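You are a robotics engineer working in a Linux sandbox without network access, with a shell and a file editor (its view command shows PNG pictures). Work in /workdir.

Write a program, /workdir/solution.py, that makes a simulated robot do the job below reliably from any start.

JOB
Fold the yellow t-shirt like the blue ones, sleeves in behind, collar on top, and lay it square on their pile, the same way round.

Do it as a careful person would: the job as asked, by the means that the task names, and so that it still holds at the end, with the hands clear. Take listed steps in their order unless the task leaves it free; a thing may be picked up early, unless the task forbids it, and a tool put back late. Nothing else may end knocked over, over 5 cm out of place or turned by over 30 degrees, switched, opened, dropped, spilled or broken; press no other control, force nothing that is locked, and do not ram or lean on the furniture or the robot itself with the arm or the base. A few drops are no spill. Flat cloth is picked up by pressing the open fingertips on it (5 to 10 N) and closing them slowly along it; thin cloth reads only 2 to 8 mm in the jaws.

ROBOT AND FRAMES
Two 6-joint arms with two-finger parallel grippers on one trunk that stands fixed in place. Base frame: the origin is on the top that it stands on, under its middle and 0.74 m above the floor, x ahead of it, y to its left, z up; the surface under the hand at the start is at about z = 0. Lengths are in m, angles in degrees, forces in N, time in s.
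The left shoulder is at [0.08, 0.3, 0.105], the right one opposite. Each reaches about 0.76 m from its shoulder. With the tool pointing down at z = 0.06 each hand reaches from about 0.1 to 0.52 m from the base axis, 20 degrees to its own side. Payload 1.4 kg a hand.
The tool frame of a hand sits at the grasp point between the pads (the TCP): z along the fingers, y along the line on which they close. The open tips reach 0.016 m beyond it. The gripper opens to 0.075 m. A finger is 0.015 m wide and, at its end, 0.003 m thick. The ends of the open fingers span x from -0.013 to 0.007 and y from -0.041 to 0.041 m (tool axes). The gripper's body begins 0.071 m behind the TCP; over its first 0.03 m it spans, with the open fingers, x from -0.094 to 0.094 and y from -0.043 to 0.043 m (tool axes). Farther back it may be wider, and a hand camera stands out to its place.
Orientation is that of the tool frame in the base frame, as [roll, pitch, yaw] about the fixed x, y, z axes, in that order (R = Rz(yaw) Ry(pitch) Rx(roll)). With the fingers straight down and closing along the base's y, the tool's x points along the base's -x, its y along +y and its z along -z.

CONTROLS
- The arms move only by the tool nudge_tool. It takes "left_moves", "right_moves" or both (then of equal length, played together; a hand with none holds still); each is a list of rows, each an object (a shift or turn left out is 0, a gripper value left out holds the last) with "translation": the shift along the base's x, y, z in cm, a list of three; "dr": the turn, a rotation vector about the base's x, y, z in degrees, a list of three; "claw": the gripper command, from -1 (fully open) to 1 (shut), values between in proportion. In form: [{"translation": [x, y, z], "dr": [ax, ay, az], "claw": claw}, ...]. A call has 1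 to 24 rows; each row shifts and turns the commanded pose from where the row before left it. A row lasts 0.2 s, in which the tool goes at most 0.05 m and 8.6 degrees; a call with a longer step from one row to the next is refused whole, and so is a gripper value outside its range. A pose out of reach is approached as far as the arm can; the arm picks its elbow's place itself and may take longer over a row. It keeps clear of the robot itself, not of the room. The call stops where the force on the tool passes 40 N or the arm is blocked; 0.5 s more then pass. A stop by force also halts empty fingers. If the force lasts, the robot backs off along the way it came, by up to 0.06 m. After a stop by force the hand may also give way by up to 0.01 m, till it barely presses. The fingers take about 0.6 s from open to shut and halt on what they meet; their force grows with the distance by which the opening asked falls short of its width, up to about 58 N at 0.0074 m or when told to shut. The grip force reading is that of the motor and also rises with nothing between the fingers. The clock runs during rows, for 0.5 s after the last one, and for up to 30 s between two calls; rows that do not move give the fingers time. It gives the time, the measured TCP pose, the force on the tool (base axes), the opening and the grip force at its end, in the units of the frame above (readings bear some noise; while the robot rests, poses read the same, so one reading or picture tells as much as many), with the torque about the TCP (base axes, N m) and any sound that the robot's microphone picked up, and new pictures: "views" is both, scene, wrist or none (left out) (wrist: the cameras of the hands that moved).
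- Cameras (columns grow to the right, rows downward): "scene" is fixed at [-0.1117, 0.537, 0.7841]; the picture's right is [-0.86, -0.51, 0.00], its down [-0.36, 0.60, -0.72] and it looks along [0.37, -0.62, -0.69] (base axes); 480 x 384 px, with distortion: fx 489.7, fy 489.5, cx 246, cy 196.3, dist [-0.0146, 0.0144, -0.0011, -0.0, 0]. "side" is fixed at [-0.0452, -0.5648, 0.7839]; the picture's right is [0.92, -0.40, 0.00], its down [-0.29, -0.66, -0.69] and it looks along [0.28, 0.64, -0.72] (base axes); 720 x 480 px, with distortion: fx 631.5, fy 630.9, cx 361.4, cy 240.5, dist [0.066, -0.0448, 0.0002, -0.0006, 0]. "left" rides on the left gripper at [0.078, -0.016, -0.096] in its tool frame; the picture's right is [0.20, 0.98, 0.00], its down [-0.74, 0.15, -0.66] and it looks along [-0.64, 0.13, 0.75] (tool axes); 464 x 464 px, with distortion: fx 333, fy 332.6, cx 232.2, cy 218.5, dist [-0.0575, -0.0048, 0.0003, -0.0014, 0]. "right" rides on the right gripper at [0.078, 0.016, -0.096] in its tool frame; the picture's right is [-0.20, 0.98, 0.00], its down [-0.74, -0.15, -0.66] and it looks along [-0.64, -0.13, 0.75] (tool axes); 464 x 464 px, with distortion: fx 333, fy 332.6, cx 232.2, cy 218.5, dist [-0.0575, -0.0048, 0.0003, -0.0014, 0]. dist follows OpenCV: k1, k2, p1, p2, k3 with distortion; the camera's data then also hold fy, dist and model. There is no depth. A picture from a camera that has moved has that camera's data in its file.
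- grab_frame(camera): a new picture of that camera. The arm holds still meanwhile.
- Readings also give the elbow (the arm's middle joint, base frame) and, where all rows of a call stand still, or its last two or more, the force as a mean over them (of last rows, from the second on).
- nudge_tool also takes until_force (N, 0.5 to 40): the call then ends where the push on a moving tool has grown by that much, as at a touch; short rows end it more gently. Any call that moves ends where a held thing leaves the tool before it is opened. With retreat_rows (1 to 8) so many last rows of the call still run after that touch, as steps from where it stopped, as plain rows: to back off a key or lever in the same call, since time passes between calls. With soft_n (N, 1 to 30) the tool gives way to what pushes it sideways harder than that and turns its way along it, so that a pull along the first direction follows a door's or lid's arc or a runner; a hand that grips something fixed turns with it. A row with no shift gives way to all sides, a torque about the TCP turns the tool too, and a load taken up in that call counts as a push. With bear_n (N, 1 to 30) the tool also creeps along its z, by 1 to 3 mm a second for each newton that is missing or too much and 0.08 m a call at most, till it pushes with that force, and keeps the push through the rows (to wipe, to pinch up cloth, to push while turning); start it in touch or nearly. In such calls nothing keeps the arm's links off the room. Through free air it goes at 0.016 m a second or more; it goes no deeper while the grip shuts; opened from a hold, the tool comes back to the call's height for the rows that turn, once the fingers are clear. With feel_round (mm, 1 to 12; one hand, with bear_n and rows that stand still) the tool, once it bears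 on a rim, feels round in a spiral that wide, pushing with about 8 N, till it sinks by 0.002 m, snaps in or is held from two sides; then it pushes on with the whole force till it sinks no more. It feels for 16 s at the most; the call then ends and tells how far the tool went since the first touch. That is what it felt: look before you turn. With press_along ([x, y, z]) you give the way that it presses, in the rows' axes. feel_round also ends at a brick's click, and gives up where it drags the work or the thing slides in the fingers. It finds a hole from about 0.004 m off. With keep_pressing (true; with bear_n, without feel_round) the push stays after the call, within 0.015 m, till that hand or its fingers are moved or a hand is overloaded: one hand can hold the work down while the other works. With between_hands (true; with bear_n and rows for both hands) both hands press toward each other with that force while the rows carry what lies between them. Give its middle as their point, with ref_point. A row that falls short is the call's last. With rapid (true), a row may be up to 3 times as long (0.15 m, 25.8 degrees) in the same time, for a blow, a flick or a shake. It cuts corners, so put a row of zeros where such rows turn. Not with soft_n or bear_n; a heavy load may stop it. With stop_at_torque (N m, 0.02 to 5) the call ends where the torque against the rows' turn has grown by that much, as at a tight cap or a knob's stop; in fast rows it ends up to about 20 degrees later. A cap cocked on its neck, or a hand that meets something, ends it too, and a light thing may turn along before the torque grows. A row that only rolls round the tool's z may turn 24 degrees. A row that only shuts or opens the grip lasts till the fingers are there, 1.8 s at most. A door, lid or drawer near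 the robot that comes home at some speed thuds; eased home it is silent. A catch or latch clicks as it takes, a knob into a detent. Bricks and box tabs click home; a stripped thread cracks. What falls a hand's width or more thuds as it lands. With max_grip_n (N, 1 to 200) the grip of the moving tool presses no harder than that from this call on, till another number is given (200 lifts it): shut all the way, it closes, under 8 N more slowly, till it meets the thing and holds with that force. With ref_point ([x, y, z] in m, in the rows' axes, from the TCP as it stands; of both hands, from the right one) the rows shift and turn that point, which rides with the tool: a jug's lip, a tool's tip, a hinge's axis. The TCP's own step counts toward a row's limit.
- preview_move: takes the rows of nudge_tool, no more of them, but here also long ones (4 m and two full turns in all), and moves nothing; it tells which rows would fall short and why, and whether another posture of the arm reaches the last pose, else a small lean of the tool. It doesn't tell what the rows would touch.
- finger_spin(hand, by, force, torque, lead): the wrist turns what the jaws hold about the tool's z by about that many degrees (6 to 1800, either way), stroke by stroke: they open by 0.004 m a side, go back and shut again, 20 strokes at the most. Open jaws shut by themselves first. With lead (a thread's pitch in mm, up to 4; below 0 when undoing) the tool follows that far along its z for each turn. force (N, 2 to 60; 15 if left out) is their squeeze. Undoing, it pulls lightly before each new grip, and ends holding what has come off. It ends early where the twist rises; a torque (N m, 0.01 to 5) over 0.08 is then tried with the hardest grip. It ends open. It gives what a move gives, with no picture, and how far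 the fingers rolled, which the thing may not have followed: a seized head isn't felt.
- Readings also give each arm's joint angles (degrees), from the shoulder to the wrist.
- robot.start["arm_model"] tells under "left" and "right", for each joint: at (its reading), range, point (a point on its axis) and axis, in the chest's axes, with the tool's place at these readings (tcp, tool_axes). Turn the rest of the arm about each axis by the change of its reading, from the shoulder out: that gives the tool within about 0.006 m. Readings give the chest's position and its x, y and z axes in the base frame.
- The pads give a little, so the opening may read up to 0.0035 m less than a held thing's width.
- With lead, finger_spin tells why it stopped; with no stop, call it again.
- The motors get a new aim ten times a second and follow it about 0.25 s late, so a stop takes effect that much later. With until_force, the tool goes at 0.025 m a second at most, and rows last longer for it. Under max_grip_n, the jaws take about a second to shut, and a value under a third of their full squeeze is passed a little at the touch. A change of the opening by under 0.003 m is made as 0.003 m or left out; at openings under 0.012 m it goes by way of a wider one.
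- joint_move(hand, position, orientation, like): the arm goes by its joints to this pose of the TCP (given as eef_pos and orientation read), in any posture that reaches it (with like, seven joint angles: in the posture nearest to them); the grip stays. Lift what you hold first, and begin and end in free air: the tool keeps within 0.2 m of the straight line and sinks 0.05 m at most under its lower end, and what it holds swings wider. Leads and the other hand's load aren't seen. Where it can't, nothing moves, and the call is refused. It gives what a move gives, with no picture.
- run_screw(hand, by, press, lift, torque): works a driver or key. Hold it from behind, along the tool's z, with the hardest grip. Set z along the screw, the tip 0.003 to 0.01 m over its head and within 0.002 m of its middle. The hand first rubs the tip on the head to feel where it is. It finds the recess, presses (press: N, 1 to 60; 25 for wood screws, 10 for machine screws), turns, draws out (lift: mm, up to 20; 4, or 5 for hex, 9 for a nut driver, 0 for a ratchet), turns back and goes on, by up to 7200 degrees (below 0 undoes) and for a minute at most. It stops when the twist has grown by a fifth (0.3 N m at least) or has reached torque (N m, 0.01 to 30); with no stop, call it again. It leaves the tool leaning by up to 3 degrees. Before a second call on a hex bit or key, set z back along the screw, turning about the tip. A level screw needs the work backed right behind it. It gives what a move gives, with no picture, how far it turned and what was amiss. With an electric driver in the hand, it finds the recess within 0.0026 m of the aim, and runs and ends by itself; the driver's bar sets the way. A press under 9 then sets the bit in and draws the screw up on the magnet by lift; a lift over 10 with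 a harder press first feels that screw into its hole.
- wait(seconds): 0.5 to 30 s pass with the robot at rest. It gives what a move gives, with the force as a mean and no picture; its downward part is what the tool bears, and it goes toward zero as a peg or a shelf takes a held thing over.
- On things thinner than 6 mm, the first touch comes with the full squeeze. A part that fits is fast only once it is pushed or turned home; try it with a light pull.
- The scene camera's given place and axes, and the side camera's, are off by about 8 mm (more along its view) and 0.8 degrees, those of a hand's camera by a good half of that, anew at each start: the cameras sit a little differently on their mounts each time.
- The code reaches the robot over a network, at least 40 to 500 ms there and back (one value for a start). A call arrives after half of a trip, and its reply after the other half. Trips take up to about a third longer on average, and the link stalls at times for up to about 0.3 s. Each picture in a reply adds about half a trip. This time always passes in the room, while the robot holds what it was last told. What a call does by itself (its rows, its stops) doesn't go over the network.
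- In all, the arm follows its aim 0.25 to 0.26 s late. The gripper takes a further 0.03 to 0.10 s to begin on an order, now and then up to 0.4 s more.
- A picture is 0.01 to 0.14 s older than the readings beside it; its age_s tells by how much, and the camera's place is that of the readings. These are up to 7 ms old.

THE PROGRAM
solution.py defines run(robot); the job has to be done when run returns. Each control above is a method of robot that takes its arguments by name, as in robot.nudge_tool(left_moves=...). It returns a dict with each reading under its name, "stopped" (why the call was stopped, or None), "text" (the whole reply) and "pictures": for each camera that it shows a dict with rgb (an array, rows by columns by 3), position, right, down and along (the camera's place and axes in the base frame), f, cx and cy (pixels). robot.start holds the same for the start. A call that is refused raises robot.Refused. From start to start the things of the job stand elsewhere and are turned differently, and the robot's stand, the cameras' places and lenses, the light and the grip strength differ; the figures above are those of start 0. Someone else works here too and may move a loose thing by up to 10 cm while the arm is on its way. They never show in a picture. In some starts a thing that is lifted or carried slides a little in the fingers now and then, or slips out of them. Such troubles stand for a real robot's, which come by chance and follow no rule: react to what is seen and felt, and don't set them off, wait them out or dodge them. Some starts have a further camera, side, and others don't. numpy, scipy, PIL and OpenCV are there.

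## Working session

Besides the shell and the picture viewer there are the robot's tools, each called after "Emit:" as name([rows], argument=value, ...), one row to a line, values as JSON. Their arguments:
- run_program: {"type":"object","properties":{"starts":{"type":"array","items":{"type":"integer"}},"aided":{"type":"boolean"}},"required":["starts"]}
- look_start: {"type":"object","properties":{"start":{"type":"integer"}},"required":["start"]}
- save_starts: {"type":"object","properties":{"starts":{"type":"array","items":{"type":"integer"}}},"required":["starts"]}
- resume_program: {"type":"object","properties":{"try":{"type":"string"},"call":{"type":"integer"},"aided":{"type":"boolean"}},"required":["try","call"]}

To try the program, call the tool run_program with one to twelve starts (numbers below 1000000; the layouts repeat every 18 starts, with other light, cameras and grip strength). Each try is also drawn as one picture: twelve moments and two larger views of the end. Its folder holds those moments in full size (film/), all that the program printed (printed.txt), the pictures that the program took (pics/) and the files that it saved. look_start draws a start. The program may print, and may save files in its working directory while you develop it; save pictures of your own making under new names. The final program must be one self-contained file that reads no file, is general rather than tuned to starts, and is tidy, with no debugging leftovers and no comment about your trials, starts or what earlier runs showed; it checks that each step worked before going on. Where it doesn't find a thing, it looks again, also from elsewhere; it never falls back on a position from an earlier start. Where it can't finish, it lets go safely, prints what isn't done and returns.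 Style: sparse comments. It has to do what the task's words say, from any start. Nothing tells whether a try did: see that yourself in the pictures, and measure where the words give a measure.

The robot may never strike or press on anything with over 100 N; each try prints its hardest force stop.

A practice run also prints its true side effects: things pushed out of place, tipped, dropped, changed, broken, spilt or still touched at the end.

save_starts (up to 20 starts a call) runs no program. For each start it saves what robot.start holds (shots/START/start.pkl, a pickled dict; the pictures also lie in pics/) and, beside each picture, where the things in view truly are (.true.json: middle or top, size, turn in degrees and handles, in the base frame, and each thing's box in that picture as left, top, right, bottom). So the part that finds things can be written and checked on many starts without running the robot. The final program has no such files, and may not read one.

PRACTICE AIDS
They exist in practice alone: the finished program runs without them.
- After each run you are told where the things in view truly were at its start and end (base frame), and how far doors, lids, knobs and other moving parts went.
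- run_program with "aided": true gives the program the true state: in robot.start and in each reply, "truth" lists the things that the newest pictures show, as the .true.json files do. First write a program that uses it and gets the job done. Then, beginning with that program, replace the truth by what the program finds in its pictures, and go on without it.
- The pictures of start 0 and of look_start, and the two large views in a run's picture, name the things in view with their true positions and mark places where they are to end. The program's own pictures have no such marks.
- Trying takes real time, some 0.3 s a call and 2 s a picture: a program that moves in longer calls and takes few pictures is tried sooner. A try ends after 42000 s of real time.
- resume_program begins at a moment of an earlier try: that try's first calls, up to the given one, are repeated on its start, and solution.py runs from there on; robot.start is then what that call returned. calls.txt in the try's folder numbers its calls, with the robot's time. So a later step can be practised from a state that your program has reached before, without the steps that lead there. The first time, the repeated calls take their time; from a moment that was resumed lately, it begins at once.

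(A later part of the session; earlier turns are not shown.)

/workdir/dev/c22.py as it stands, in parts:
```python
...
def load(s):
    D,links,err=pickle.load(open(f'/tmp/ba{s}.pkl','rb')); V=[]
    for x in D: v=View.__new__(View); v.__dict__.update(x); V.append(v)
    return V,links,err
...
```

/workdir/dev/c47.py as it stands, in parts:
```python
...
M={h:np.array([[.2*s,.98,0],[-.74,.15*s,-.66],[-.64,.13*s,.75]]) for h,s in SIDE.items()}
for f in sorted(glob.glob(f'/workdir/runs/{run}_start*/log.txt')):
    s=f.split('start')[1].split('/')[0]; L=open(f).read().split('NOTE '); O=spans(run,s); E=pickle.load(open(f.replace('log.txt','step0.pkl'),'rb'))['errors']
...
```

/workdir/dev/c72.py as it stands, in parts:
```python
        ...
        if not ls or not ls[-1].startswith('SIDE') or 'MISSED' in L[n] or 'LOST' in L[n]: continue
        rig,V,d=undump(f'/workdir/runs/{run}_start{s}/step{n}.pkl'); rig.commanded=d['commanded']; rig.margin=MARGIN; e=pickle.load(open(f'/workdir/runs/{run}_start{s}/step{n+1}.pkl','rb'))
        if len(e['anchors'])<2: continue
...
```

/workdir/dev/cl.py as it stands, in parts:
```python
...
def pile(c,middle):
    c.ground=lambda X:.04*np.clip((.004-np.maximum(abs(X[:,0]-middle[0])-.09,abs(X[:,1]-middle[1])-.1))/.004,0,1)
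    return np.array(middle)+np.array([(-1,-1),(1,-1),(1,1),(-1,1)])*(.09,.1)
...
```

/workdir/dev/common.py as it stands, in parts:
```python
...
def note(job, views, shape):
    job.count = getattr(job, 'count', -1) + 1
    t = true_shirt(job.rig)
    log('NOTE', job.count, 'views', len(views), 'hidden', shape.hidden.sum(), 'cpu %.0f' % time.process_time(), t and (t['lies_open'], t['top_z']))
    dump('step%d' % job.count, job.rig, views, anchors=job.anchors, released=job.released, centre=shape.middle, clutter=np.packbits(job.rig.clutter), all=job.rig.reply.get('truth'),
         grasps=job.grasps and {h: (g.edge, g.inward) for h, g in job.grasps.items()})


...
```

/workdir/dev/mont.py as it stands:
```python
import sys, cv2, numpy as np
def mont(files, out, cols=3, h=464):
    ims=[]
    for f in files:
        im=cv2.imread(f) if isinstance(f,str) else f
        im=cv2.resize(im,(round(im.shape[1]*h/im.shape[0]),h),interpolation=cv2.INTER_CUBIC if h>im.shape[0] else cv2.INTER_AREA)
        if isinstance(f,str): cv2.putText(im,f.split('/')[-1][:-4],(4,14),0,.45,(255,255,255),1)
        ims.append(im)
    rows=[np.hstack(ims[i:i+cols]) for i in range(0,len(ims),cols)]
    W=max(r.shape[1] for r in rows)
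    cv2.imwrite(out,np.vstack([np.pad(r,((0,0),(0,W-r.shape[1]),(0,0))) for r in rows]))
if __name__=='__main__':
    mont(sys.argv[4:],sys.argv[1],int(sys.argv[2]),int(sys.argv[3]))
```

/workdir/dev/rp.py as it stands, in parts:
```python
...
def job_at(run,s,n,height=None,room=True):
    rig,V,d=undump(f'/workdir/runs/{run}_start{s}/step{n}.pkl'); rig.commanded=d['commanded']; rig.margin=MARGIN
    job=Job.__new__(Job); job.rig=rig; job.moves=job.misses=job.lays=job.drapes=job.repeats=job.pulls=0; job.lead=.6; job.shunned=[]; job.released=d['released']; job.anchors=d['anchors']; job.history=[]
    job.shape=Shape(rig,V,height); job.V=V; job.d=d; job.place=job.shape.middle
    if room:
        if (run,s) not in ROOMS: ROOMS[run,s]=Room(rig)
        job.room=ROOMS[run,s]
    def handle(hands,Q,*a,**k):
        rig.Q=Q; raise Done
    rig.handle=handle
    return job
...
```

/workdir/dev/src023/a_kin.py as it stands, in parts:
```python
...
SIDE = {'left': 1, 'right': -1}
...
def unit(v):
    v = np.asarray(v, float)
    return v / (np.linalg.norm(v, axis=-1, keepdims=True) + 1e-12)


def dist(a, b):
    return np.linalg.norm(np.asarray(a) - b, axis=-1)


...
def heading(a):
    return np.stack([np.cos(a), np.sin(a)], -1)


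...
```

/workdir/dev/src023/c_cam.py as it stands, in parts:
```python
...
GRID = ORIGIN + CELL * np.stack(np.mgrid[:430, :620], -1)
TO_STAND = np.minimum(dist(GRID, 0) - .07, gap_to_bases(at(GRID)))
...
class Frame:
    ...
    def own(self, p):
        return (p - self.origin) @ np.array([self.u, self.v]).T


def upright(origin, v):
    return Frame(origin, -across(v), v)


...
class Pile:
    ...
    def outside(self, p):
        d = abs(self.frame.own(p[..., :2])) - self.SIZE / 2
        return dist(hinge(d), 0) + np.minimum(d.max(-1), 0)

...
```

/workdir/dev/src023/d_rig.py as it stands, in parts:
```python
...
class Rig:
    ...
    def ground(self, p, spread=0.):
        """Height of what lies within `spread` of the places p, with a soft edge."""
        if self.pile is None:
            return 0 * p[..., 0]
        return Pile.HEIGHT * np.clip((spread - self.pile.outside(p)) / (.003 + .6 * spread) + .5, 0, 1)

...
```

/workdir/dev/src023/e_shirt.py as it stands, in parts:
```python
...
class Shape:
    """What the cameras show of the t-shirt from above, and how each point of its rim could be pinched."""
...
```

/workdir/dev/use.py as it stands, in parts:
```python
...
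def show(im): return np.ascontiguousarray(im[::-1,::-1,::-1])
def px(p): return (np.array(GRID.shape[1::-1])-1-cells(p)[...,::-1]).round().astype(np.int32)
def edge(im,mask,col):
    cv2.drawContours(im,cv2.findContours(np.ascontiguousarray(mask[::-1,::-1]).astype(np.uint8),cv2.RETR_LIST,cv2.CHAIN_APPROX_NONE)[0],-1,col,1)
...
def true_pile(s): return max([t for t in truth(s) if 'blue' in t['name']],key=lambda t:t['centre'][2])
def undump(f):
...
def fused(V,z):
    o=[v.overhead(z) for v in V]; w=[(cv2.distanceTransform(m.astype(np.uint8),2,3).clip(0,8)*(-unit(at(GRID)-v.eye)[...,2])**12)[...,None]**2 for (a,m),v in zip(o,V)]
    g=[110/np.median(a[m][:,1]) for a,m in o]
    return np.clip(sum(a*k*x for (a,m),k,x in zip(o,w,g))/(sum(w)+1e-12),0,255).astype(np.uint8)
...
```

View /workdir/v/a.png

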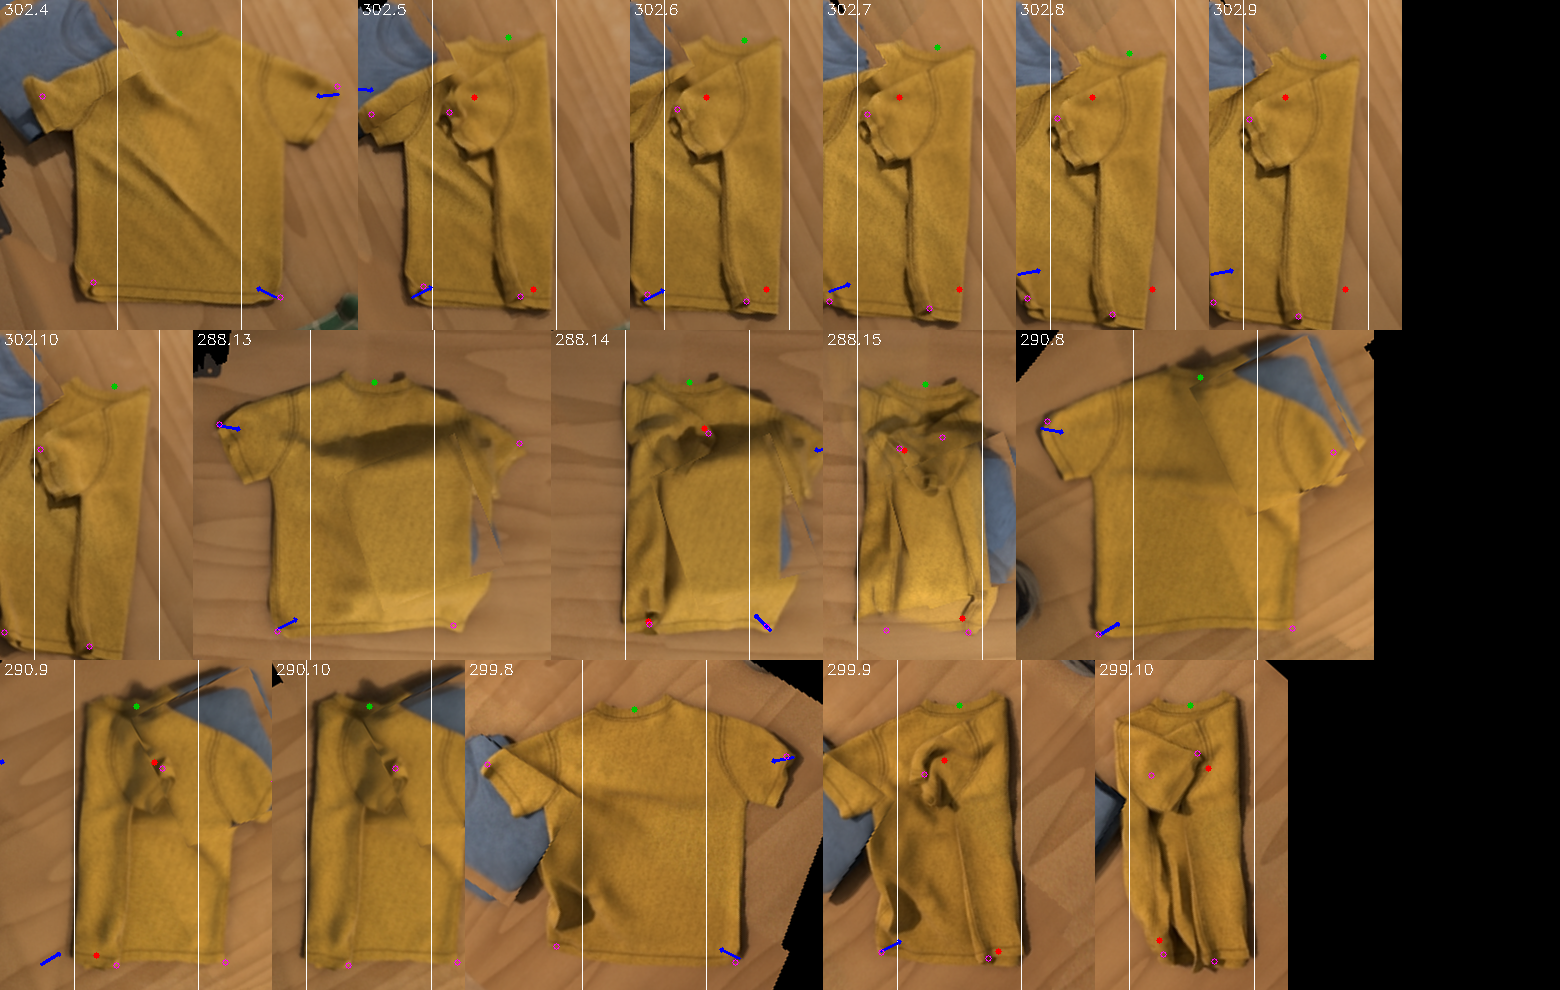

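```bash
cd /workdir; export OMP_NUM_THREADS=1 OPENBLAS_NUM_THREADS=1; cat dev/c55.py; cat src/b_plan.py | sed -n 1,140p
```

```text
"""Plan-only test of the best sites of layouts."""
exec(open('/workdir/dev/use.py').read())
LINES=[]
log=lambda *a:LINES.append(' '.join(map(str,a)))
VARIANT=dict(half=WITHDRAW,wider=.01,drag=.03,span=.02,lift=.09); MOST_MOVES=1e9; STRICT=1
def rig_of(L):
    f=glob.glob(f'/workdir/runs/01[23]_start{L}/*.pkl'); rig,V,d=undump(f[0]); rig.clutter=morph(clutter(V),cv2.MORPH_DILATE,.03)
    p=true_pile(L); P=rig.pile; P.middle=np.array(p['centre'][:2]); P.way=heading(np.radians(p['yaw']+90)); P.frame=upright(P.middle,P.way)
    rig.commanded=np.array([0,-12,76,80,90,75.]*2); rig.margin=MARGIN
    rig.handle=lambda hands,Q,*a,**k:(setattr(rig,'Q',Q),hands)[1]
    return rig
def fakeshape(rig,poly):
    s=Shape.__new__(Shape); s.mask=fill(np.array(poly)); s.points=GRID[s.mask]; s.area=len(s.points)*CELL**2; s.rim=rim(s.mask); s.deeper=0; s.printed=False; s.depth=depth_in(s.mask)
    soft=blur(s.mask,10); s.inward=unit(lookup(np.stack(np.gradient(soft),-1),s.rim)); s.risk=.1*rig.hazard(s.rim,s.inward)
    return s
def job_of(L):
    job=Job.__new__(Job); job.rig=rig_of(L); job.moves=job.misses=job.lays=job.repeats=0; job.lead=.6; job.shunned=[]; job.released=[]; job.room=Room(job.rig); return job
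def brief():
    out=[]
    for l in LINES:
        if l.startswith('plan'):
            f=np.array(l.split('faults')[1].split('at')[0].strip(' []').split(),float); out.append(l.split('cost')[1].split()[0]+('' if f.max()<1 else '!%s%.1f'%('pmstljcrw'[f.argmax()],f.max())))
        elif l.startswith('HALVING'): out.append('|'+l.split()[1]+'/'+l.split()[-1])
    LINES.clear(); return ' '.join(out)
class L_: pass
if __name__=='__main__':
  ims=[]
  for L in map(int,sys.argv[1:]):
    t=time.time(); job=job_of(L); rig,room=job.rig,job.room; print('L',L,[l for l in LINES if 'LANDING' in l][-1][8:].replace('np.float64',''),'%.0fs'%(time.time()-t)); LINES.clear()
    im=np.full((*GRID.shape[:2],3),40,np.uint8); im[rig.table]=(70,95,130); im[TO_STAND<0]=0; im[rig.clutter]=(0,120,0); im[rig.pile.outside(GRID)<0]=(160,110,70); im=show(im[...,::-1]); P=rig.pile
    cv2.arrowedLine(im,tuple(px(P.middle).tolist()),tuple(px(P.middle+.08*P.way).tolist()),(255,255,255),3)
    c=room.costs.copy(); rng=np.random.default_rng(L)
    for k in range(int(os.environ.get("K",2))):
        i=c.argmin(); F0=room.sites[i]; cv2.polylines(im,[px(np.array([F0(p) for p in OUTLINE]))],True,[(0,220,255),(255,255,255)][k],3-2*k)
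        for n in range(int(os.environ.get("N",1)) if k==0 else 1):
            v=rotated(F0.v,rng.normal()*.12*(n>0)); F=upright(F0(CENTRE)+rng.normal(size=2)*.015*(n>0)-CENTRE[1]*v,v)
            lie=L_(); lie.frame=F; lie.size=np.ones(2); job.shape=fakeshape(rig,[F(p) for p in OUTLINE]); t=time.time(); ok=job.can_finish(lie)
            print('  ',k,F(CENTRE),'%4.0f'%np.degrees(angle(F.v)),'%.0f/%.0f'%(c[i],room.folding_cost(F)),'ok' if ok else 'FAIL',brief(),'%.0fs'%(time.time()-t),flush=True)
        c[dist(room.sites.origin,F0.origin)+.2*dist(room.sites.v,F0.v)<.2]=999
    print('   offsets',rig.offsets().round(1))
    im=im[20:400,60:560].copy(); cv2.putText(im,str(L),(5,40),0,1.4,(255,255,255),2); cv2.imwrite('/tmp/site%d.png'%L,cv2.resize(im,(300,228),interpolation=cv2.INTER_AREA))


# Motion planning. A move is a list of key poses for both hands, solved together in joint space.

PARKED = np.array([-25, -35, 100, 60, 90, 0.])
MARGIN = .011
# Weights on the fingertips' place, on the jaws' being level, on their direction and on the fingers' lean; then a pinch's mark.
LOOSE, RELEASE, PINCH = range(3)
APART = np.array([(200, 2, 2, 1, 0), (1e3, 15, 4, 2, 0), (1e3, 50, 4, 2, 1)])
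SIDE_BY_SIDE = np.array([(300, 2, 3, 2, 0), (1e3, 1, 9, 3, 0), (1e3, 50, 8, 3, 1)])
PAIR = .126


def key(tip=None, jaws=None, weights=APART[LOOSE], lean=-UP, floor=-1., give=1e3):
    """Fingertip place, closing direction and finger direction wanted of a hand, with their weights."""
    weights = weights * (tip is not None) * (1, 1, jaws is not None, 1, 1)
    return np.r_[UP if tip is None else tip, (1, 0) if jaws is None else unit(jaws), unit(lean), weights, floor, 1 / give]


def idle():
    return key(floor=.14, give=25)


def hinge(x):
    return np.maximum(x, 0)


def leaning(R):
    return np.arccos(np.clip(-R[..., 2, 2], -1, 1))


def aimed(p, R, k):
    """The fingertips' place; a twisted pinch catches the cloth to one side of it."""
    y, jaws = R[..., :2, 1], k[..., 3:5]
    return p + R @ TIP + at(.014 * (k[..., 12] * dot(y, jaws) * dot(y, across(jaws)))[..., None] * across(jaws))


def aligned(R, k):
    return dot(R[..., :2, 1], k[..., 3:5])


def facing(h, q, keys):
    """The keys, with the sign of the weight on the jaws' direction telling which way round the postures have them."""
    keys = keys.copy()
    keys[:, 10] *= 1 if keys[:, 10] @ aligned(forward(h, q)[1], keys) >= 0 else -1
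    return keys


def aim_errors(q, R, k):
    y = R[..., 1]
    turned = np.stack([k[..., 9] * y[..., 2], k[..., 10] * dot(y[..., :2], across(k[..., 3:5])),
                       k[..., 12] * 30 * hinge(leaning(R) - .42), hinge(50 - q[..., 2]) / 10], -1)
    return np.concatenate([turned, k[..., 11:12] * (R[..., 2] - k[..., 5:8]), hinge(8 - slack(q))], -1)


def arm_errors(h, q, k, ground):
    p, R, joints = forward(h, q)
    tip, bulk, radii = aimed(p, R, k), balls(h, p, R, joints)[..., 4:ARM + 3, :], RADII[4:ARM + 3]
    low, way = ground(bulk[..., :2], radii + .01) + radii + .016 - bulk[..., 2], np.sign(k[..., 10])
    errors = [k[..., 8:9] * (tip - k[..., :3]), aim_errors(q, R, k), 200 * hinge(k[..., 13:14] - tip[..., 2:]),
              (q - PARKED) * k[..., 14:], 300 * hinge(low), 25 * hinge(.4 * abs(way) - way * aligned(R, k))[..., None],
              300 * hinge(.04 - dot(joints[..., 3, :] - foot(h), unit(joints[..., 0, :] - foot(h))))[..., None]]
    return np.concatenate(errors, -1)


def own_gaps(rig, Q):
    """The robot's gaps to itself: the lesser of the true ones and of those that it reckons from its readings."""
    a, b = map(body, HANDS, np.split(np.array([Q, Q - rig.offsets()]), 2, -1))
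    soft = [MARGIN + (gaps_to_arm(*pair) - .028) / 4 for pair in ((a, b), (b, a))]
    return np.concatenate([gaps_to_body(a), gaps_to_body(b), gaps_between(a, b), *soft], -1).min(0)


def clearance(rig, Q):
    return min(own_gaps(rig, Q).min(), slack(np.reshape([Q, Q - rig.offsets()], (-1, 6))).min() / 200)


def refine(rig, Q, keys, ends=(None, None), stride=35, wider=0., stations=(0,)):
    """Levenberg-Marquardt on all key poses at once. Q is keys by 12 joint angles; gaps are also kept at stations between."""
    n = len(Q)
    steps = np.diff(np.eye(n + 2), axis=0)[(ends[0] is None):n + 1 - (ends[1] is None)] / stride
    pads = [np.zeros(12) if e is None else e for e in ends]
    blend = np.vstack([((1 - t) * np.eye(n) + t * np.eye(n, k=1))[:n - (t > 0)] for t in stations])
    keys = {h: np.vstack([facing(h, q, keys[h])] + [key()] * (len(blend) - n)) for h, q in zip(HANDS, np.split(Q, 2, 1))}

    def errors(Q):
        arms = [arm_errors(h, q, keys[h], rig.ground) for h, q in zip(HANDS, np.split(Q, 2, -1))]
        return np.concatenate([*arms, 400 * hinge(rig.margin + wider - own_gaps(rig, Q))], -1)

    def jerks(Q):
        return steps @ np.vstack([pads[0], Q, pads[1]])

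    def total(Q):
        return (errors(blend @ Q) ** 2).sum() + (jerks(Q) ** 2).sum()

    smooth = np.kron(steps[:, 1:-1].T @ steps[:, 1:-1], np.eye(12))
    cost, damping = total(Q), .01
    for _ in range(25):
        e = errors(blend @ Q + np.vstack([np.zeros(12), .02 * np.eye(12)])[:, None])
        J = (e[1:] - e[0]).transpose(1, 0, 2) / .02
        blocks = np.tensordot(blend[:, :, None] * blend[:, None], J @ J.transpose(0, 2, 1), (0, 0))
        H = smooth + blocks.transpose(0, 2, 1, 3).reshape(12 * n, -1)
        slope = (blend.T @ np.einsum('nij,nj->ni', J, e[0]) + steps[:, 1:-1].T @ jerks(Q)).ravel()
        for _ in range(7):
            trial = Q - np.linalg.solve(H + damping * np.eye(12 * n), slope).reshape(n, 12)
            gain = cost - total(trial)
            if gain > 0:
                Q, cost, damping = trial, cost - gain, damping / 4
                break
            damping *= 5
        if gain < .002 * cost and damping < .01 or gain <= 0:
            break
    return Q, cost


def tool_axes(jaws, tilt, lean=0., towards=None):
    """Fingers down and closing along the azimuth `jaws`, tilted about that line, then leant towards a heading."""
    y = at(heading(jaws))
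    z = np.sin(tilt)[..., None] * np.cross(y, UP) - np.cos(tilt)[..., None] * UP
    R = np.stack([np.cross(y, z), np.broadcast_to(y, z.shape), z], -1)
    return R if towards is None else Rot.from_rotvec(lean[:, None] * np.cross(towards, UP)).as_matrix() @ R


def guesses(h, keys, twist):
    """Rough joint paths for one hand, one for each way round of the jaws."""
    keys = [np.r_[k[:3], heading(angle(k[3:5]) + twist), k[5:]] for k in keys]
    turn, tilt, lean = np.radians(list(product(range(-90, 91, 30), range(-50, 81, 10), range(0, 81, 16)))).T
    found = []
    for flip in (0, np.pi):
        path, total = [], 0
        for k in keys:
            if not k[8]:
                path.append(PARKED)
                continue
            out = unit(at(k[:2] - foot(h)[:2]))
            R = tool_axes((angle(k[3:5]) if k[10] else angle(out) + np.pi / 2) + flip + turn, tilt, lean, out)
            q = inverse(h, k[:3] - R @ TIP, R)
            step = abs(q - path[-1]) if path else 35 * turn[:, None]
            cost = (aim_errors(q, R, k) ** 2).sum(-1) + ((step / 35) ** 2 + (hinge(step - 60) / 4) ** 2).sum(-1)
            path.append(q[cost.argmin()])
            total += cost.min()
```

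```bash
cd /workdir; for s in 288:14:16 290:9:10 299:9:11; do IFS=: read a b c <<< $s; sed -n "/NOTE $b /,/NOTE $c /p" runs/023_start$a/log.txt | grep -v '^ *[0-9]* +' | cut -c1-220; echo; done
```

```text
NOTE 14 views 4 hidden 0 cpu 209 (0.68, 0.058)
FOLLOW [0. 0.] turn -0.00 misfit 0.63
FOLD SIDE 1 [array([0.116, 0.001]), array([0.208, 0.254])]
plan {'left': (array([0.522, 0.122]), -173.0), 'right': (array([ 0.444, -0.136]), 140.0)} cost 10 faults [ 0.05  0.01  0.    0.05  0.43  0.21 -0.7   0.11  0.  ] at 2 OK
PILE score 0.12  moved [0.002 0.001] turn -12
NOTE 15 views 4 hidden 0 cpu 217 (0.51, 0.08)
FOLLOW [ 0.005 -0.   ] turn -0.00 misfit 0.60
BOX [0.177 0.329] filled 0.97 jut 0.016 crooked 0.019 wrinkles 79 rough 1.38
UNTIDY the t-shirt is not folded in half
PILE score 0.12  moved [0.002 0.001] turn -12
NOTE 16 views 4 hidden 0 cpu 221 (0.51, 0.08)

NOTE 9 views 4 hidden 0 cpu 201 (0.68, 0.067)
FOLLOW [-0.008 -0.002] turn 0.03 misfit 0.97
FOLD SIDE 1 [array([0.137, 0.008]), array([0.219, 0.284])]
UNTIDY a side is not folded in
PILE score 0.12  moved [-0.003 -0.002] turn -3
NOTE 10 views 4 hidden 0 cpu 204 (0.68, 0.067)

NOTE 9 views 4 hidden 0 cpu 217 (0.65, 0.056)
FOLLOW [0.002 0.002] turn -0.07 misfit 0.48
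FOLD SIDE -1 [array([-0.123,  0.021]), array([-0.22 ,  0.267])]
plan {'left': (array([0.514, 0.082]), 161.0), 'right': (array([ 0.414, -0.162]), 136.0)} cost 9 faults [0.01 0.   0.   0.   0.09 0.28 0.13 0.16 0.  ] at 17 OK
PILE score 0.69  moved [ 0.002 -0.   ] turn 0
NOTE 10 views 4 hidden 0 cpu 226 (0.51, 0.04)
FOLLOW [-0.004  0.   ] turn 0.01 misfit 0.20
BOX [0.165 0.367] filled 0.97 jut 0.010 crooked 0.038 wrinkles 97 rough 1.71
UNTIDY the t-shirt is not folded in half
PILE score 0.67  moved [-0.001  0.   ] turn 0
NOTE 11 views 4 hidden 0 cpu 230 (0.51, 0.04)
```

```bash
cd /workdir; export OMP_NUM_THREADS=1 OPENBLAS_NUM_THREADS=1; (N=0 python3 dev/c55.py 0 1 2 3 4 5 6 7 8 > /tmp/o1 2>&1 &  N=0 python3 dev/c55.py 9 10 11 12 13 14 15 16 17 > /tmp/o2 2>&1; wait); cat /tmp/o1 /tmp/o2 | grep -v offsets | cut -c1-150; python3 dev/mont.py v/a.png 6 228 $(for i in $(seq 0 17); do echo /tmp/site$i.png; done)
```

```text
L 0 [13.  8. 44. 48.] 33s
   1 [0.335 0.09 ]   45 145/116 ok 102 6 |-0.14/87 269 174 90 22s
L 1 [20. 21. 59. 56.] 8s
   1 [0.275 0.045]   90 72/42 ok 8 40 |0.00/27 382!s1.6 283 229 29s
L 2 [11. 14. 48. 46.] 8s
   1 [ 0.275 -0.12 ]  120 104/85 ok 4 41 |0.14/49 392 76 51 21s
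L 3 [10. 45. 60. 43.] 8s
   1 [0.305 0.165]   60 85/64 FAIL  0s
L 4 [11. 15. 56. 46.] 9s
   1 [0.275 0.   ]   45 97/83 FAIL 96 294!c1.2 5s
L 5 [11. 27. 61. 46.] 8s
   1 [0.335 0.03 ]   15 73/63 ok 193 12 |0.00/32 159 89 10s
L 6 [ 9. 61. 62. 46.] 7s
   1 [0.335 0.   ]    0 60/46 ok 11 12 |0.00/15 151 57 7s
L 7 [25. 11. 49. 61.] 5s
   1 [0.29 0.03]   90 97/82 ok 7 22 |0.00/54 513!c1.1 384!c2.0 230 202 37s
L 8 [12. 21. 53. 47.] 6s
   1 [ 0.32 -0.18]  -60 88/68 ok 7 15 |-0.18/42 230 179 60 14s
L 9 [ 9. 61. 80. 43.] 33s
   1 [0.365 0.03 ]    0 71/56 ok 16 17 |0.00/12 140 100 12s
L 10 [22. 37. 52. 51.] 8s
   1 [ 0.365 -0.015]    0 71/59 ok 18 14 |0.00/17 269 73 11s
L 11 [10. 17. 50. 46.] 6s
   1 [0.275 0.105] -120 109/91 ok 45 4 |0.14/64 248 73 102 20s
L 12 [11. 15. 48. 45.] 8s
   1 [ 0.335 -0.09 ]  -45 100/71 ok 6 104 |-0.14/47 285 125 99 23s
L 13 [88. 11. 44. 71.] 9s
   1 [0.275 0.03 ]  150 67/48 ok 64 12 |0.00/19 128 66 11s
L 14 [ 714.   16.   52. 1342.] 5s
   1 [0.335 0.21 ]   60 94/81 ok 15 8 |-0.21/56 413!s1.2 483!s1.3 293 112 48 36s
L 15 [24. 10. 47. 62.] 7s
   1 [0.305 0.03 ]   90 92/80 ok 7 9 |0.00/55 381 141 16s
L 16 [39. 14. 51. 61.] 6s
   1 [ 0.335 -0.06 ]  120 82/74 ok 5 7 |0.14/53 281 476!w1.3 555!c1.4 |0.11/71 415!w1.1 511 86 86 38s
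L 17 [20. 16. 49. 53.] 6s
   1 [ 0.365 -0.12 ]  -45 72/52 ok 6 90 |-0.14/48 338 111 57 15s
```

View /workdir/v/a.png

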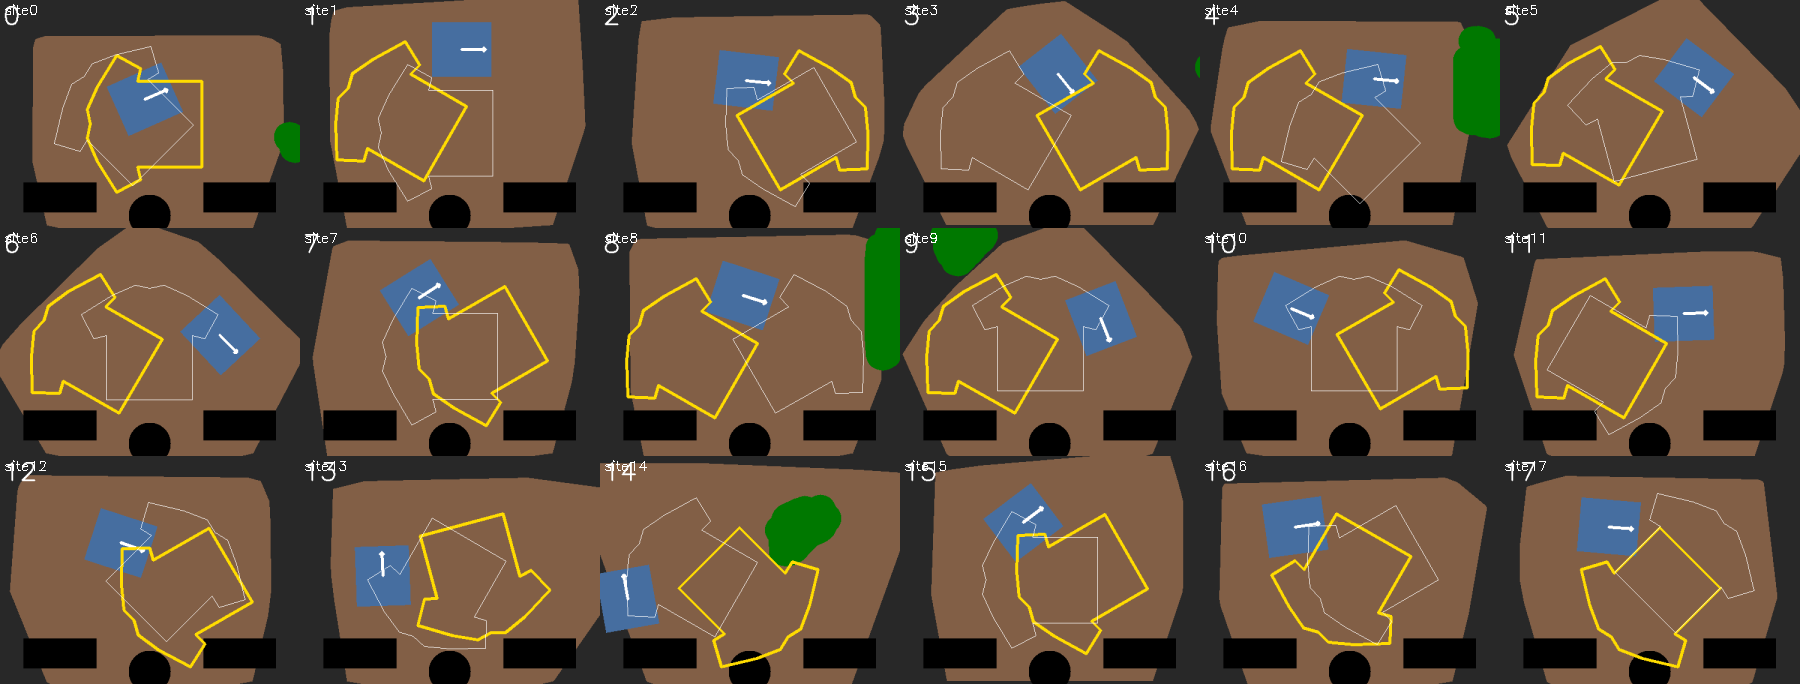

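```bash
cd /workdir; export OMP_NUM_THREADS=1 OPENBLAS_NUM_THREADS=1; cat > dev/c77.py <<'EOF'
"""landings: own measures against the truth"""
exec(open('/workdir/dev/use.py').read())
for run in sys.argv[1:]:
  for d in sorted(glob.glob(f'/workdir/runs/{run}_start*/')):
    L=open(d+'log.txt').read().split('NOTE ')[1:]
    for n,b in enumerate(L):
        l=[x for x in b.split('\n') if x.startswith('PACKET') and ' mis ' in x]
        if not l: continue
        e=pickle.load(open(d+f'step{n}.pkl','rb')); t=e['truth']; B=sorted([x for x in e['all'] or [] if 'blue' in x['name']],key=lambda x:-x['centre'][2])
        how=[x.split()[1] for x in L[n-1].split('\n') if x.startswith('BY')]
        B=B or [true_pile(int(d.split('start')[1][:-1])%18)]
        P=upright(np.array(B[0]['centre'][:2]),heading(np.radians(B[0]['yaw']+90)))
        if not t: print(d,n,'no truth'); continue
        c=np.array([P.own(np.array(p[:2])) for p in t['corners']]); w=l[0].replace('[',' ').replace(']',' ').split()
        print(d[14:-1].replace('_start','.'),n,(how or ['fold'])[-1][:4],'OK' if 'ON PILE' in b else '--','own',*w[3:5],'t',w[6],'f',w[8],'j',w[10],'w',w[14],'r',w[16],'m',w[18],'| box',c.min(0),c.max(0),'size',np.array(t['size']),'neck',P.own(np.array(t['neck'][:2])),'nz %.3f top %.3f'%(t['neck'][2],t['top_z']),t['lies_open'])
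print(t)
EOF
python3 dev/c77.py 021 023 | cut -c1-250
```

```text
Traceback (most recent call last):
  File "/workdir/dev/c77.py", line 15, in <module>
    print(d[14:-1].replace('_start','.'),n,(how or ['fold'])[-1][:4],'OK' if 'ON PILE' in b else '--','own',*w[3:5],'t',w[6],'f',w[8],'j',w[10],'w',w[14],'r',w[16],'m',w[18],'| box',c.min(0),c.max(0),'size',np.array(t['size']),'neck',P.own(np.array(t['neck'][:2])),'nz %.3f top %.3f'%(t['neck'][2],t['top_z']),t['lies_open'])
                                                                                                                                                                                                                        ~^^^^^^^^
KeyError: 'size'
```

```bash
cd /workdir; export OMP_NUM_THREADS=1 OPENBLAS_NUM_THREADS=1; sed -i "s/'size',np.array(t\['size'\]),//" dev/c77.py; python3 dev/c77.py 021 023 | cut -c1-650
```

```text
021.253 12 fold -- own 0.21 0.185 t 4 f 0.95 j 0.012 w 34 r 1.56 m 1.07 | box [-0.104 -0.085] [0.111 0.097] neck [0.01  0.113] nz 0.045 top 0.081 0.31
021.253 25 fold -- own 0.194 0.187 t 0 f 0.96 j 0.012 w 29 r 0.91 m 1.00 | box [-0.11  -0.097] [0.103 0.086] neck [-0.01   0.098] nz 0.042 top 0.079 0.31
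021.257 13 fold OK own 0.185 0.193 t -2 f 0.93 j 0.010 w 33 r 0.69 m 0.65 | box [-0.104 -0.098] [0.093 0.095] neck [0.02 0.1 ] nz 0.042 top 0.084 0.32
021.260 20 fold OK own 0.17 0.205 t -5 f 0.95 j 0.015 w 38 r 0.98 m 0.81 | box [-0.102 -0.093] [0.088 0.108] neck [0.009 0.113] nz 0.029 top 0.077 0.31
021.272 14 fold OK own 0.187 0.198 t 0 f 0.96 j 0.012 w 30 r 0.78 m 0.56 | box [-0.098 -0.103] [0.108 0.083] neck [0.011 0.101] nz 0.041 top 0.080 0.31
021.272 27 fold OK own 0.18 0.19 t 3 f 0.97 j 0.013 w 57 r 0.84 m 0.51 | box [-0.099 -0.103] [0.08  0.093] neck [-0.018  0.09 ] nz 0.042 top 0.078 0.29
021.274 18 fold -- own 0.191 0.191 t 7 f 0.96 j 0.011 w 33 r 0.79 m 1.38 | box [-0.136 -0.103] [0.089 0.104] neck [-0.028  0.099] nz 0.041 top 0.076 0.31
021.277 8 fold -- own 0.139 0.179 t -2 f 0.97 j 0.012 w 105 r 1.35 m 1.97 | box [-0.099 -0.089] [0.05  0.095] neck [-0.019  0.092] nz 0.067 top 0.093 0.22
021.277 19 fold -- own 0.143 0.176 t -41 f 0.74 j 0.015 w 125 r 2.39 m 4.21 | box [-0.038 -0.094] [0.075 0.084] neck [0.007 0.028] nz 0.042 top 0.130 0.17
021.282 17 fold -- own 0.202 0.197 t -5 f 0.95 j 0.012 w 25 r 1.26 m 1.24 | box [-0.127 -0.108] [0.099 0.087] neck [0.038 0.104] nz 0.038 top 0.075 0.36
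021.287 13 fold -- own 0.183 0.224 t -3 f 0.96 j 0.011 w 25 r 1.48 m 1.12 | box [-0.1   -0.117] [0.106 0.096] neck [0.013 0.106] nz 0.035 top 0.077 0.34
023.293 9 coll OK own 0.166 0.176 t 0 f 0.96 j 0.010 w 39 r 0.67 m 0.68 | box [-0.079 -0.077] [0.097 0.104] neck [0.037 0.097] nz 0.042 top 0.080 0.25
023.296 9 fold OK own 0.19 0.184 t 1 f 0.96 j 0.011 w 44 r 0.77 m 0.88 | box [-0.109 -0.089] [0.098 0.08 ] neck [-0.01   0.095] nz 0.042 top 0.079 0.3
023.302 27 fold OK own 0.174 0.177 t 2 f 0.97 j 0.011 w 45 r 0.74 m 0.37 | box [-0.082 -0.084] [0.08  0.092] neck [-0.005  0.095] nz 0.042 top 0.080 0.27
023.307 8 coll -- own 0.166 0.173 t -14 f 0.96 j 0.012 w 42 r 0.80 m 1.44 | box [-0.119 -0.088] [0.062 0.098] neck [0.006 0.084] nz 0.042 top 0.083 0.24
023.309 11 coll OK own 0.15 0.184 t -0 f 0.99 j 0.008 w 21 r 0.92 m 0.69 | box [-0.07  -0.081] [0.079 0.112] neck [-0.004  0.1  ] nz 0.039 top 0.075 0.25
023.313 18 fold OK own 0.19 0.189 t 0 f 0.97 j 0.014 w 30 r 0.91 m 0.92 | box [-0.126 -0.097] [0.096 0.085] neck [0.021 0.108] nz 0.035 top 0.075 0.34
023.316 13 coll OK own 0.172 0.191 t 9 f 0.94 j 0.012 w 52 r 0.80 m 0.98 | box [-0.078 -0.078] [0.096 0.117] neck [0.002 0.101] nz 0.040 top 0.087 0.27
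023.319 13 fold OK own 0.169 0.18 t 4 f 0.99 j 0.010 w 26 r 0.69 m 0.36 | box [-0.082 -0.083] [0.095 0.093] neck [0.026 0.096] nz 0.042 top 0.079 0.27
023.322 11 fold OK own 0.165 0.184 t 3 f 0.98 j 0.007 w 36 r 0.49 m 0.54 | box [-0.09  -0.096] [0.067 0.108] neck [0.018 0.098] nz 0.044 top 0.077 0.27
{'name': 'yellow t-shirt', 'centre': [0.488, 0.185, 0.054], 'corners': [[0.542, 0.287, 0.06], [0.404, 0.252, 0.051], [0.436, 0.066, 0.067], [0.582, 0.119, 0.056]], 'top_z': 0.077, 'own_corners': [[0.536, 0.129, 0.048], [0.463, 0.086, 0.047], [0.534, 0.157, 0.066], [0.492, 0.12, 0.05]], 'lies_open': 0.27, 'neck': [0.478, 0.082, 0.044]}
```

```bash
cd /workdir; export OMP_NUM_THREADS=1 OPENBLAS_NUM_THREADS=1; R=.14 C=5 python3 dev/c46.py 023 320 296:9 302:27 313:18 319:13 322:11
```

```text
(no output)
```

View /workdir/v/a.png

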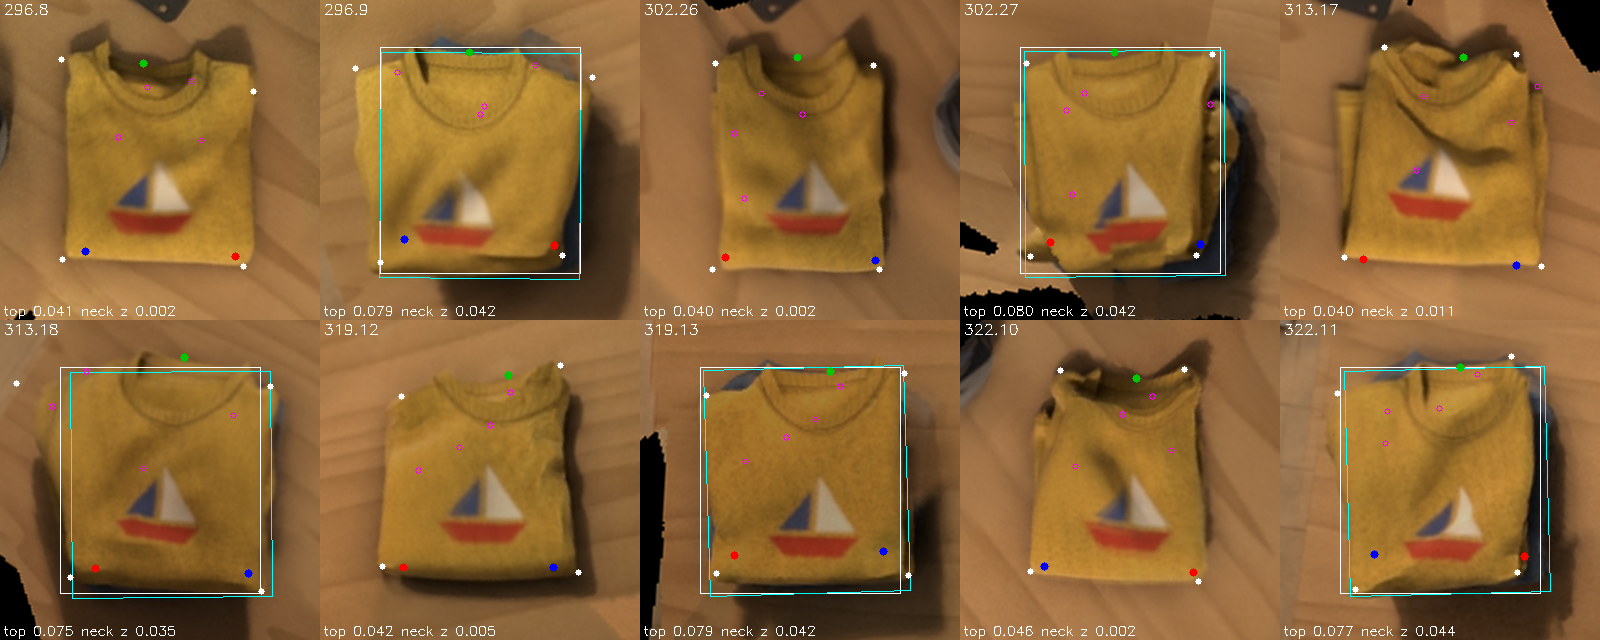

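```bash
cd /workdir; export OMP_NUM_THREADS=1 OPENBLAS_NUM_THREADS=1; cat > dev/c78.py <<'EOF'
"""half widths about the line print-neck, before and after the carry, first-folded side first"""
exec(open('/workdir/dev/use.py').read())
log=lambda *a:0
def prof(d,n,z,first):
    rig,V,e=undump(d+f'step{n}.pkl'); S=Shape(rig,V,z); t=e['truth']
    if not t or S.print is None: return 'x'
    neck=np.array(t['neck'][:2]); F=upright(S.print,unit(neck-S.print)); u,v=F.own(S.points).T; top=dist(neck,S.print)
    out=[]
    for y in (-.01,.05,top-.045,top-.025):
        r=u[abs(v-y)<.006]*-first
        out.append('%3.0f/%3.0f'%(1000*r.max(),-1000*r.min()) if len(r) else '  -/  -')
    c=np.array([F.own(np.array(p[:2])) for p in t['own_corners']]); c[:,0]*=-first; c[:,1]-=top
    return ' '.join(out)+' cuffs '+' '.join('%4.0f,%4.0f'%tuple(1000*p) for p in c[:2])+' hems '+' '.join('%4.0f,%4.0f'%tuple(1000*p) for p in c[2:])
for run in sys.argv[1:]:
  for d in sorted(glob.glob(f'/workdir/runs/{run}_start*/')):
    L=open(d+'log.txt').read().split('NOTE ')[1:]
    for n,b in enumerate(L):
        l=[x for x in b.split('\n') if x.startswith('PACKET') and ' mis ' in x]
        if not l: continue
        how=[x.split()[1:3] for x in L[n-1].split('\n') if x.startswith('BY')]
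        k=max(i for i in range(n) if 'FOLD SIDE' in L[i] and 'LIE' in L[i]); first=int(L[k].split('FOLD SIDE ')[1].split()[0])
        if how and how[-1][0]=='collar': continue
        print(d[14:-1].replace('_start','.'),n,'first %2d'%first,prof(d,n-1,.016,first),'\n                ->',prof(d,n,.054,first))
EOF
python3 dev/c78.py 021 023 | cut -c1-250
```

```text
021.253 12 first -1  74/ 91  80/ 93  80/ 83  72/ 81 cuffs  -19, -29   28, -32 hems  -67, -55  -33, -99 
                ->  78/ 98  90/110 105/126 103/103 cuffs  -96, -36   70, -34 hems  -13, -28  -75, -85
021.253 25 first -1  82/ 82  80/ 80  80/ 75  77/ 69 cuffs  -24, -53   22, -55 hems  -48, -59  -26,-139 
                ->  82/ 87  87/ 98 108/106 109/ 98 cuffs -111, -45   41, -34 hems   -4, -28  -33, -83
021.257 13 first -1  82/ 82  82/ 80  71/ 77  68/ 77 cuffs  -33, -54   19, -48 hems  -61, -94  -75,-101 
                ->  81/ 73  81/105  83/114  84/113 cuffs  -98, -56    2, -54 hems  -50, -73 -107, -68
021.260 20 first  1  76/ 81  82/ 66  82/ 68  82/ 66 cuffs   16, -11  -23,   1 hems   60, -18  -22,  32 
                ->  77/ 80  90/ 81  85/ 90  59/ 88 cuffs   36, -74  -34, -65 hems   34, -47   10, -18
021.272 14 first -1  84/ 90  80/ 94  73/ 97  71/ 94 cuffs  -14, -61   21, -60 hems  -48, -78   -7,-100 
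                ->  73/ 90  87/ 97  99/105  91/105 cuffs  -45, -57   29, -45 hems  -15, -38  -34, -74
021.272 27 first  1  72/ 89  78/ 97  84/ 96  78/ 74 cuffs   -4, -51  -55, -39 hems  -50,-102  -47, -61 
                ->  66/ 98  70/108  75/121  75/ 95 cuffs    2, -51 -109, -37 hems  -46, -74  -47, -48
021.274 18 first  1  71/ 88  75/ 89  58/ 97  57/102 cuffs   21, -50  -37, -71 hems    7, -40  -45, -98 
                ->  72/100  92/ 97 106/101  95/100 cuffs   65, -29  -49, -78 hems  -23, -25    5,  -8
021.277 8 first  1  76/ 96  89/ 88  92/ 90  86/ 91 cuffs   29, -35  -93, -18 hems   26, -73  -36, -55 
                ->  56/ 71  64/ 77  76/ 68  79/ 64 cuffs   33,  -6   17, -31 hems  -21, -36  -34, -23
021.277 19 first  1  69/ 92  69/ 89  82/ 80  81/ 76 cuffs   36, -13  -56,  -8 hems   23,-105  -45, -35 
                -> x
021.282 17 first -1  71/ 98  76/101  61/ 87  60/ 88 cuffs  -38, -54   26, -51 hems  -73, -75 -105, -69 
                ->  80/112  83/137  74/117  70/ 94 cuffs -111,-106   45, -55 hems  -56, -60 -128,-106
021.287 13 first -1  68/ 86  67/ 70  66/ 56  71/ 62 cuffs  -28, -92   18,-105 hems  -39, -72   44, -96 
                ->  82/ 84  78/100  89/114  86/111 cuffs  -56,-108   35,-114 hems  -28, -52   -6, -54
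023.296 9 first  1  77/ 89  70/ 89  69/ 94  68/ 96 cuffs   -2, -21  -41, -18 hems   25, -64  -47, -70 
                ->  71/ 93  88/100  95/107  92/108 cuffs   61, -23  -58,  -7 hems  -14, -54  -17, -46
023.302 27 first -1  67/ 78  72/ 75  75/ 75  76/ 73 cuffs  -33, -29    2, -50 hems  -59, -64  -53,-120 
                ->  84/ 63 100/ 78  95/ 83  86/ 79 cuffs  -25, -36   85, -43 hems  -41, -52  -33,-125
023.313 18 first  1  76/104  93/ 89  96/ 79  78/ 71 cuffs   26, -42  -68, -10 hems   18,-106  -54, -46 
                ->  85/ 98 107/ 91 102/ 85  76/ 85 cuffs  108, -60  -50, -43 hems   20,-102   83, -25
023.319 13 first -1  82/ 89  67/ 89  53/ 94  51/ 80 cuffs  -10, -45    3, -15 hems  -67, -93  -33, -68 
                ->  94/ 80  75/ 94  65/103  62/ 80 cuffs   -8, -44   11, -12 hems  -65, -87  -31, -62
023.322 11 first -1  67/ 84  62/ 82  56/ 84  54/ 70 cuffs  -10, -32   15, -15 hems  -49, -80   34, -61 
                ->  70/ 80  69/ 95  66/106  61/ 93 cuffs  -60, -44   15,  -5 hems  -59, -72  -16, -37
```

```bash
cd /workdir; export OMP_NUM_THREADS=1 OPENBLAS_NUM_THREADS=1; cat > dev/c79.py <<'EOF'
"""table views of steps with the next op's grasps"""
exec(open('/workdir/dev/use.py').read())
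run=sys.argv[1]; H=int(sys.argv[2]); ims=[]
for a in sys.argv[3:]:
    s,r=a.split(':'); r=[int(x) for x in r.split('_')]
    for n in range(r[0],r[-1]+1):
        rig,V,d=undump(f'/workdir/runs/{run}_start{s}/step{n}.pkl'); im=show(fused(V,rig.ground(GRID)+.005))
        edge(im,TO_STAND<0,(0,0,0)); edge(im,rig.pile.outside(GRID)<0,(255,200,0))
        for p in d['released']: cv2.circle(im,tuple(px(np.array(p)).tolist()),4,(0,0,255),-1)
        f=f'/workdir/runs/{run}_start{s}/step{n+1}.pkl'
        if os.path.exists(f):
            for g in (pickle.load(open(f,'rb'))['grasps'] or {}).values(): cv2.arrowedLine(im,tuple(px(g[0]).tolist()),tuple(px(g[0]+.04*g[1]).tolist()),(255,0,0),3)
        x0,y0=px(np.array([.62,.46])); x1,y1=px(np.array([.0,-.46])); im=im[y0:y1,x0:x1].copy(); cv2.putText(im,'%s.%d'%(s,n),(3,24),0,.9,(255,255,255),2); ims.append(im)
mont(ims,'/workdir/v/a.png',int(os.environ.get('C',5)),H)
EOF
python3 dev/c79.py 023 210 290:5_8 290:11_15 299:3_8 299:17_19 288:10_13 288:20 296:18_20
```

```text
(no output)
```

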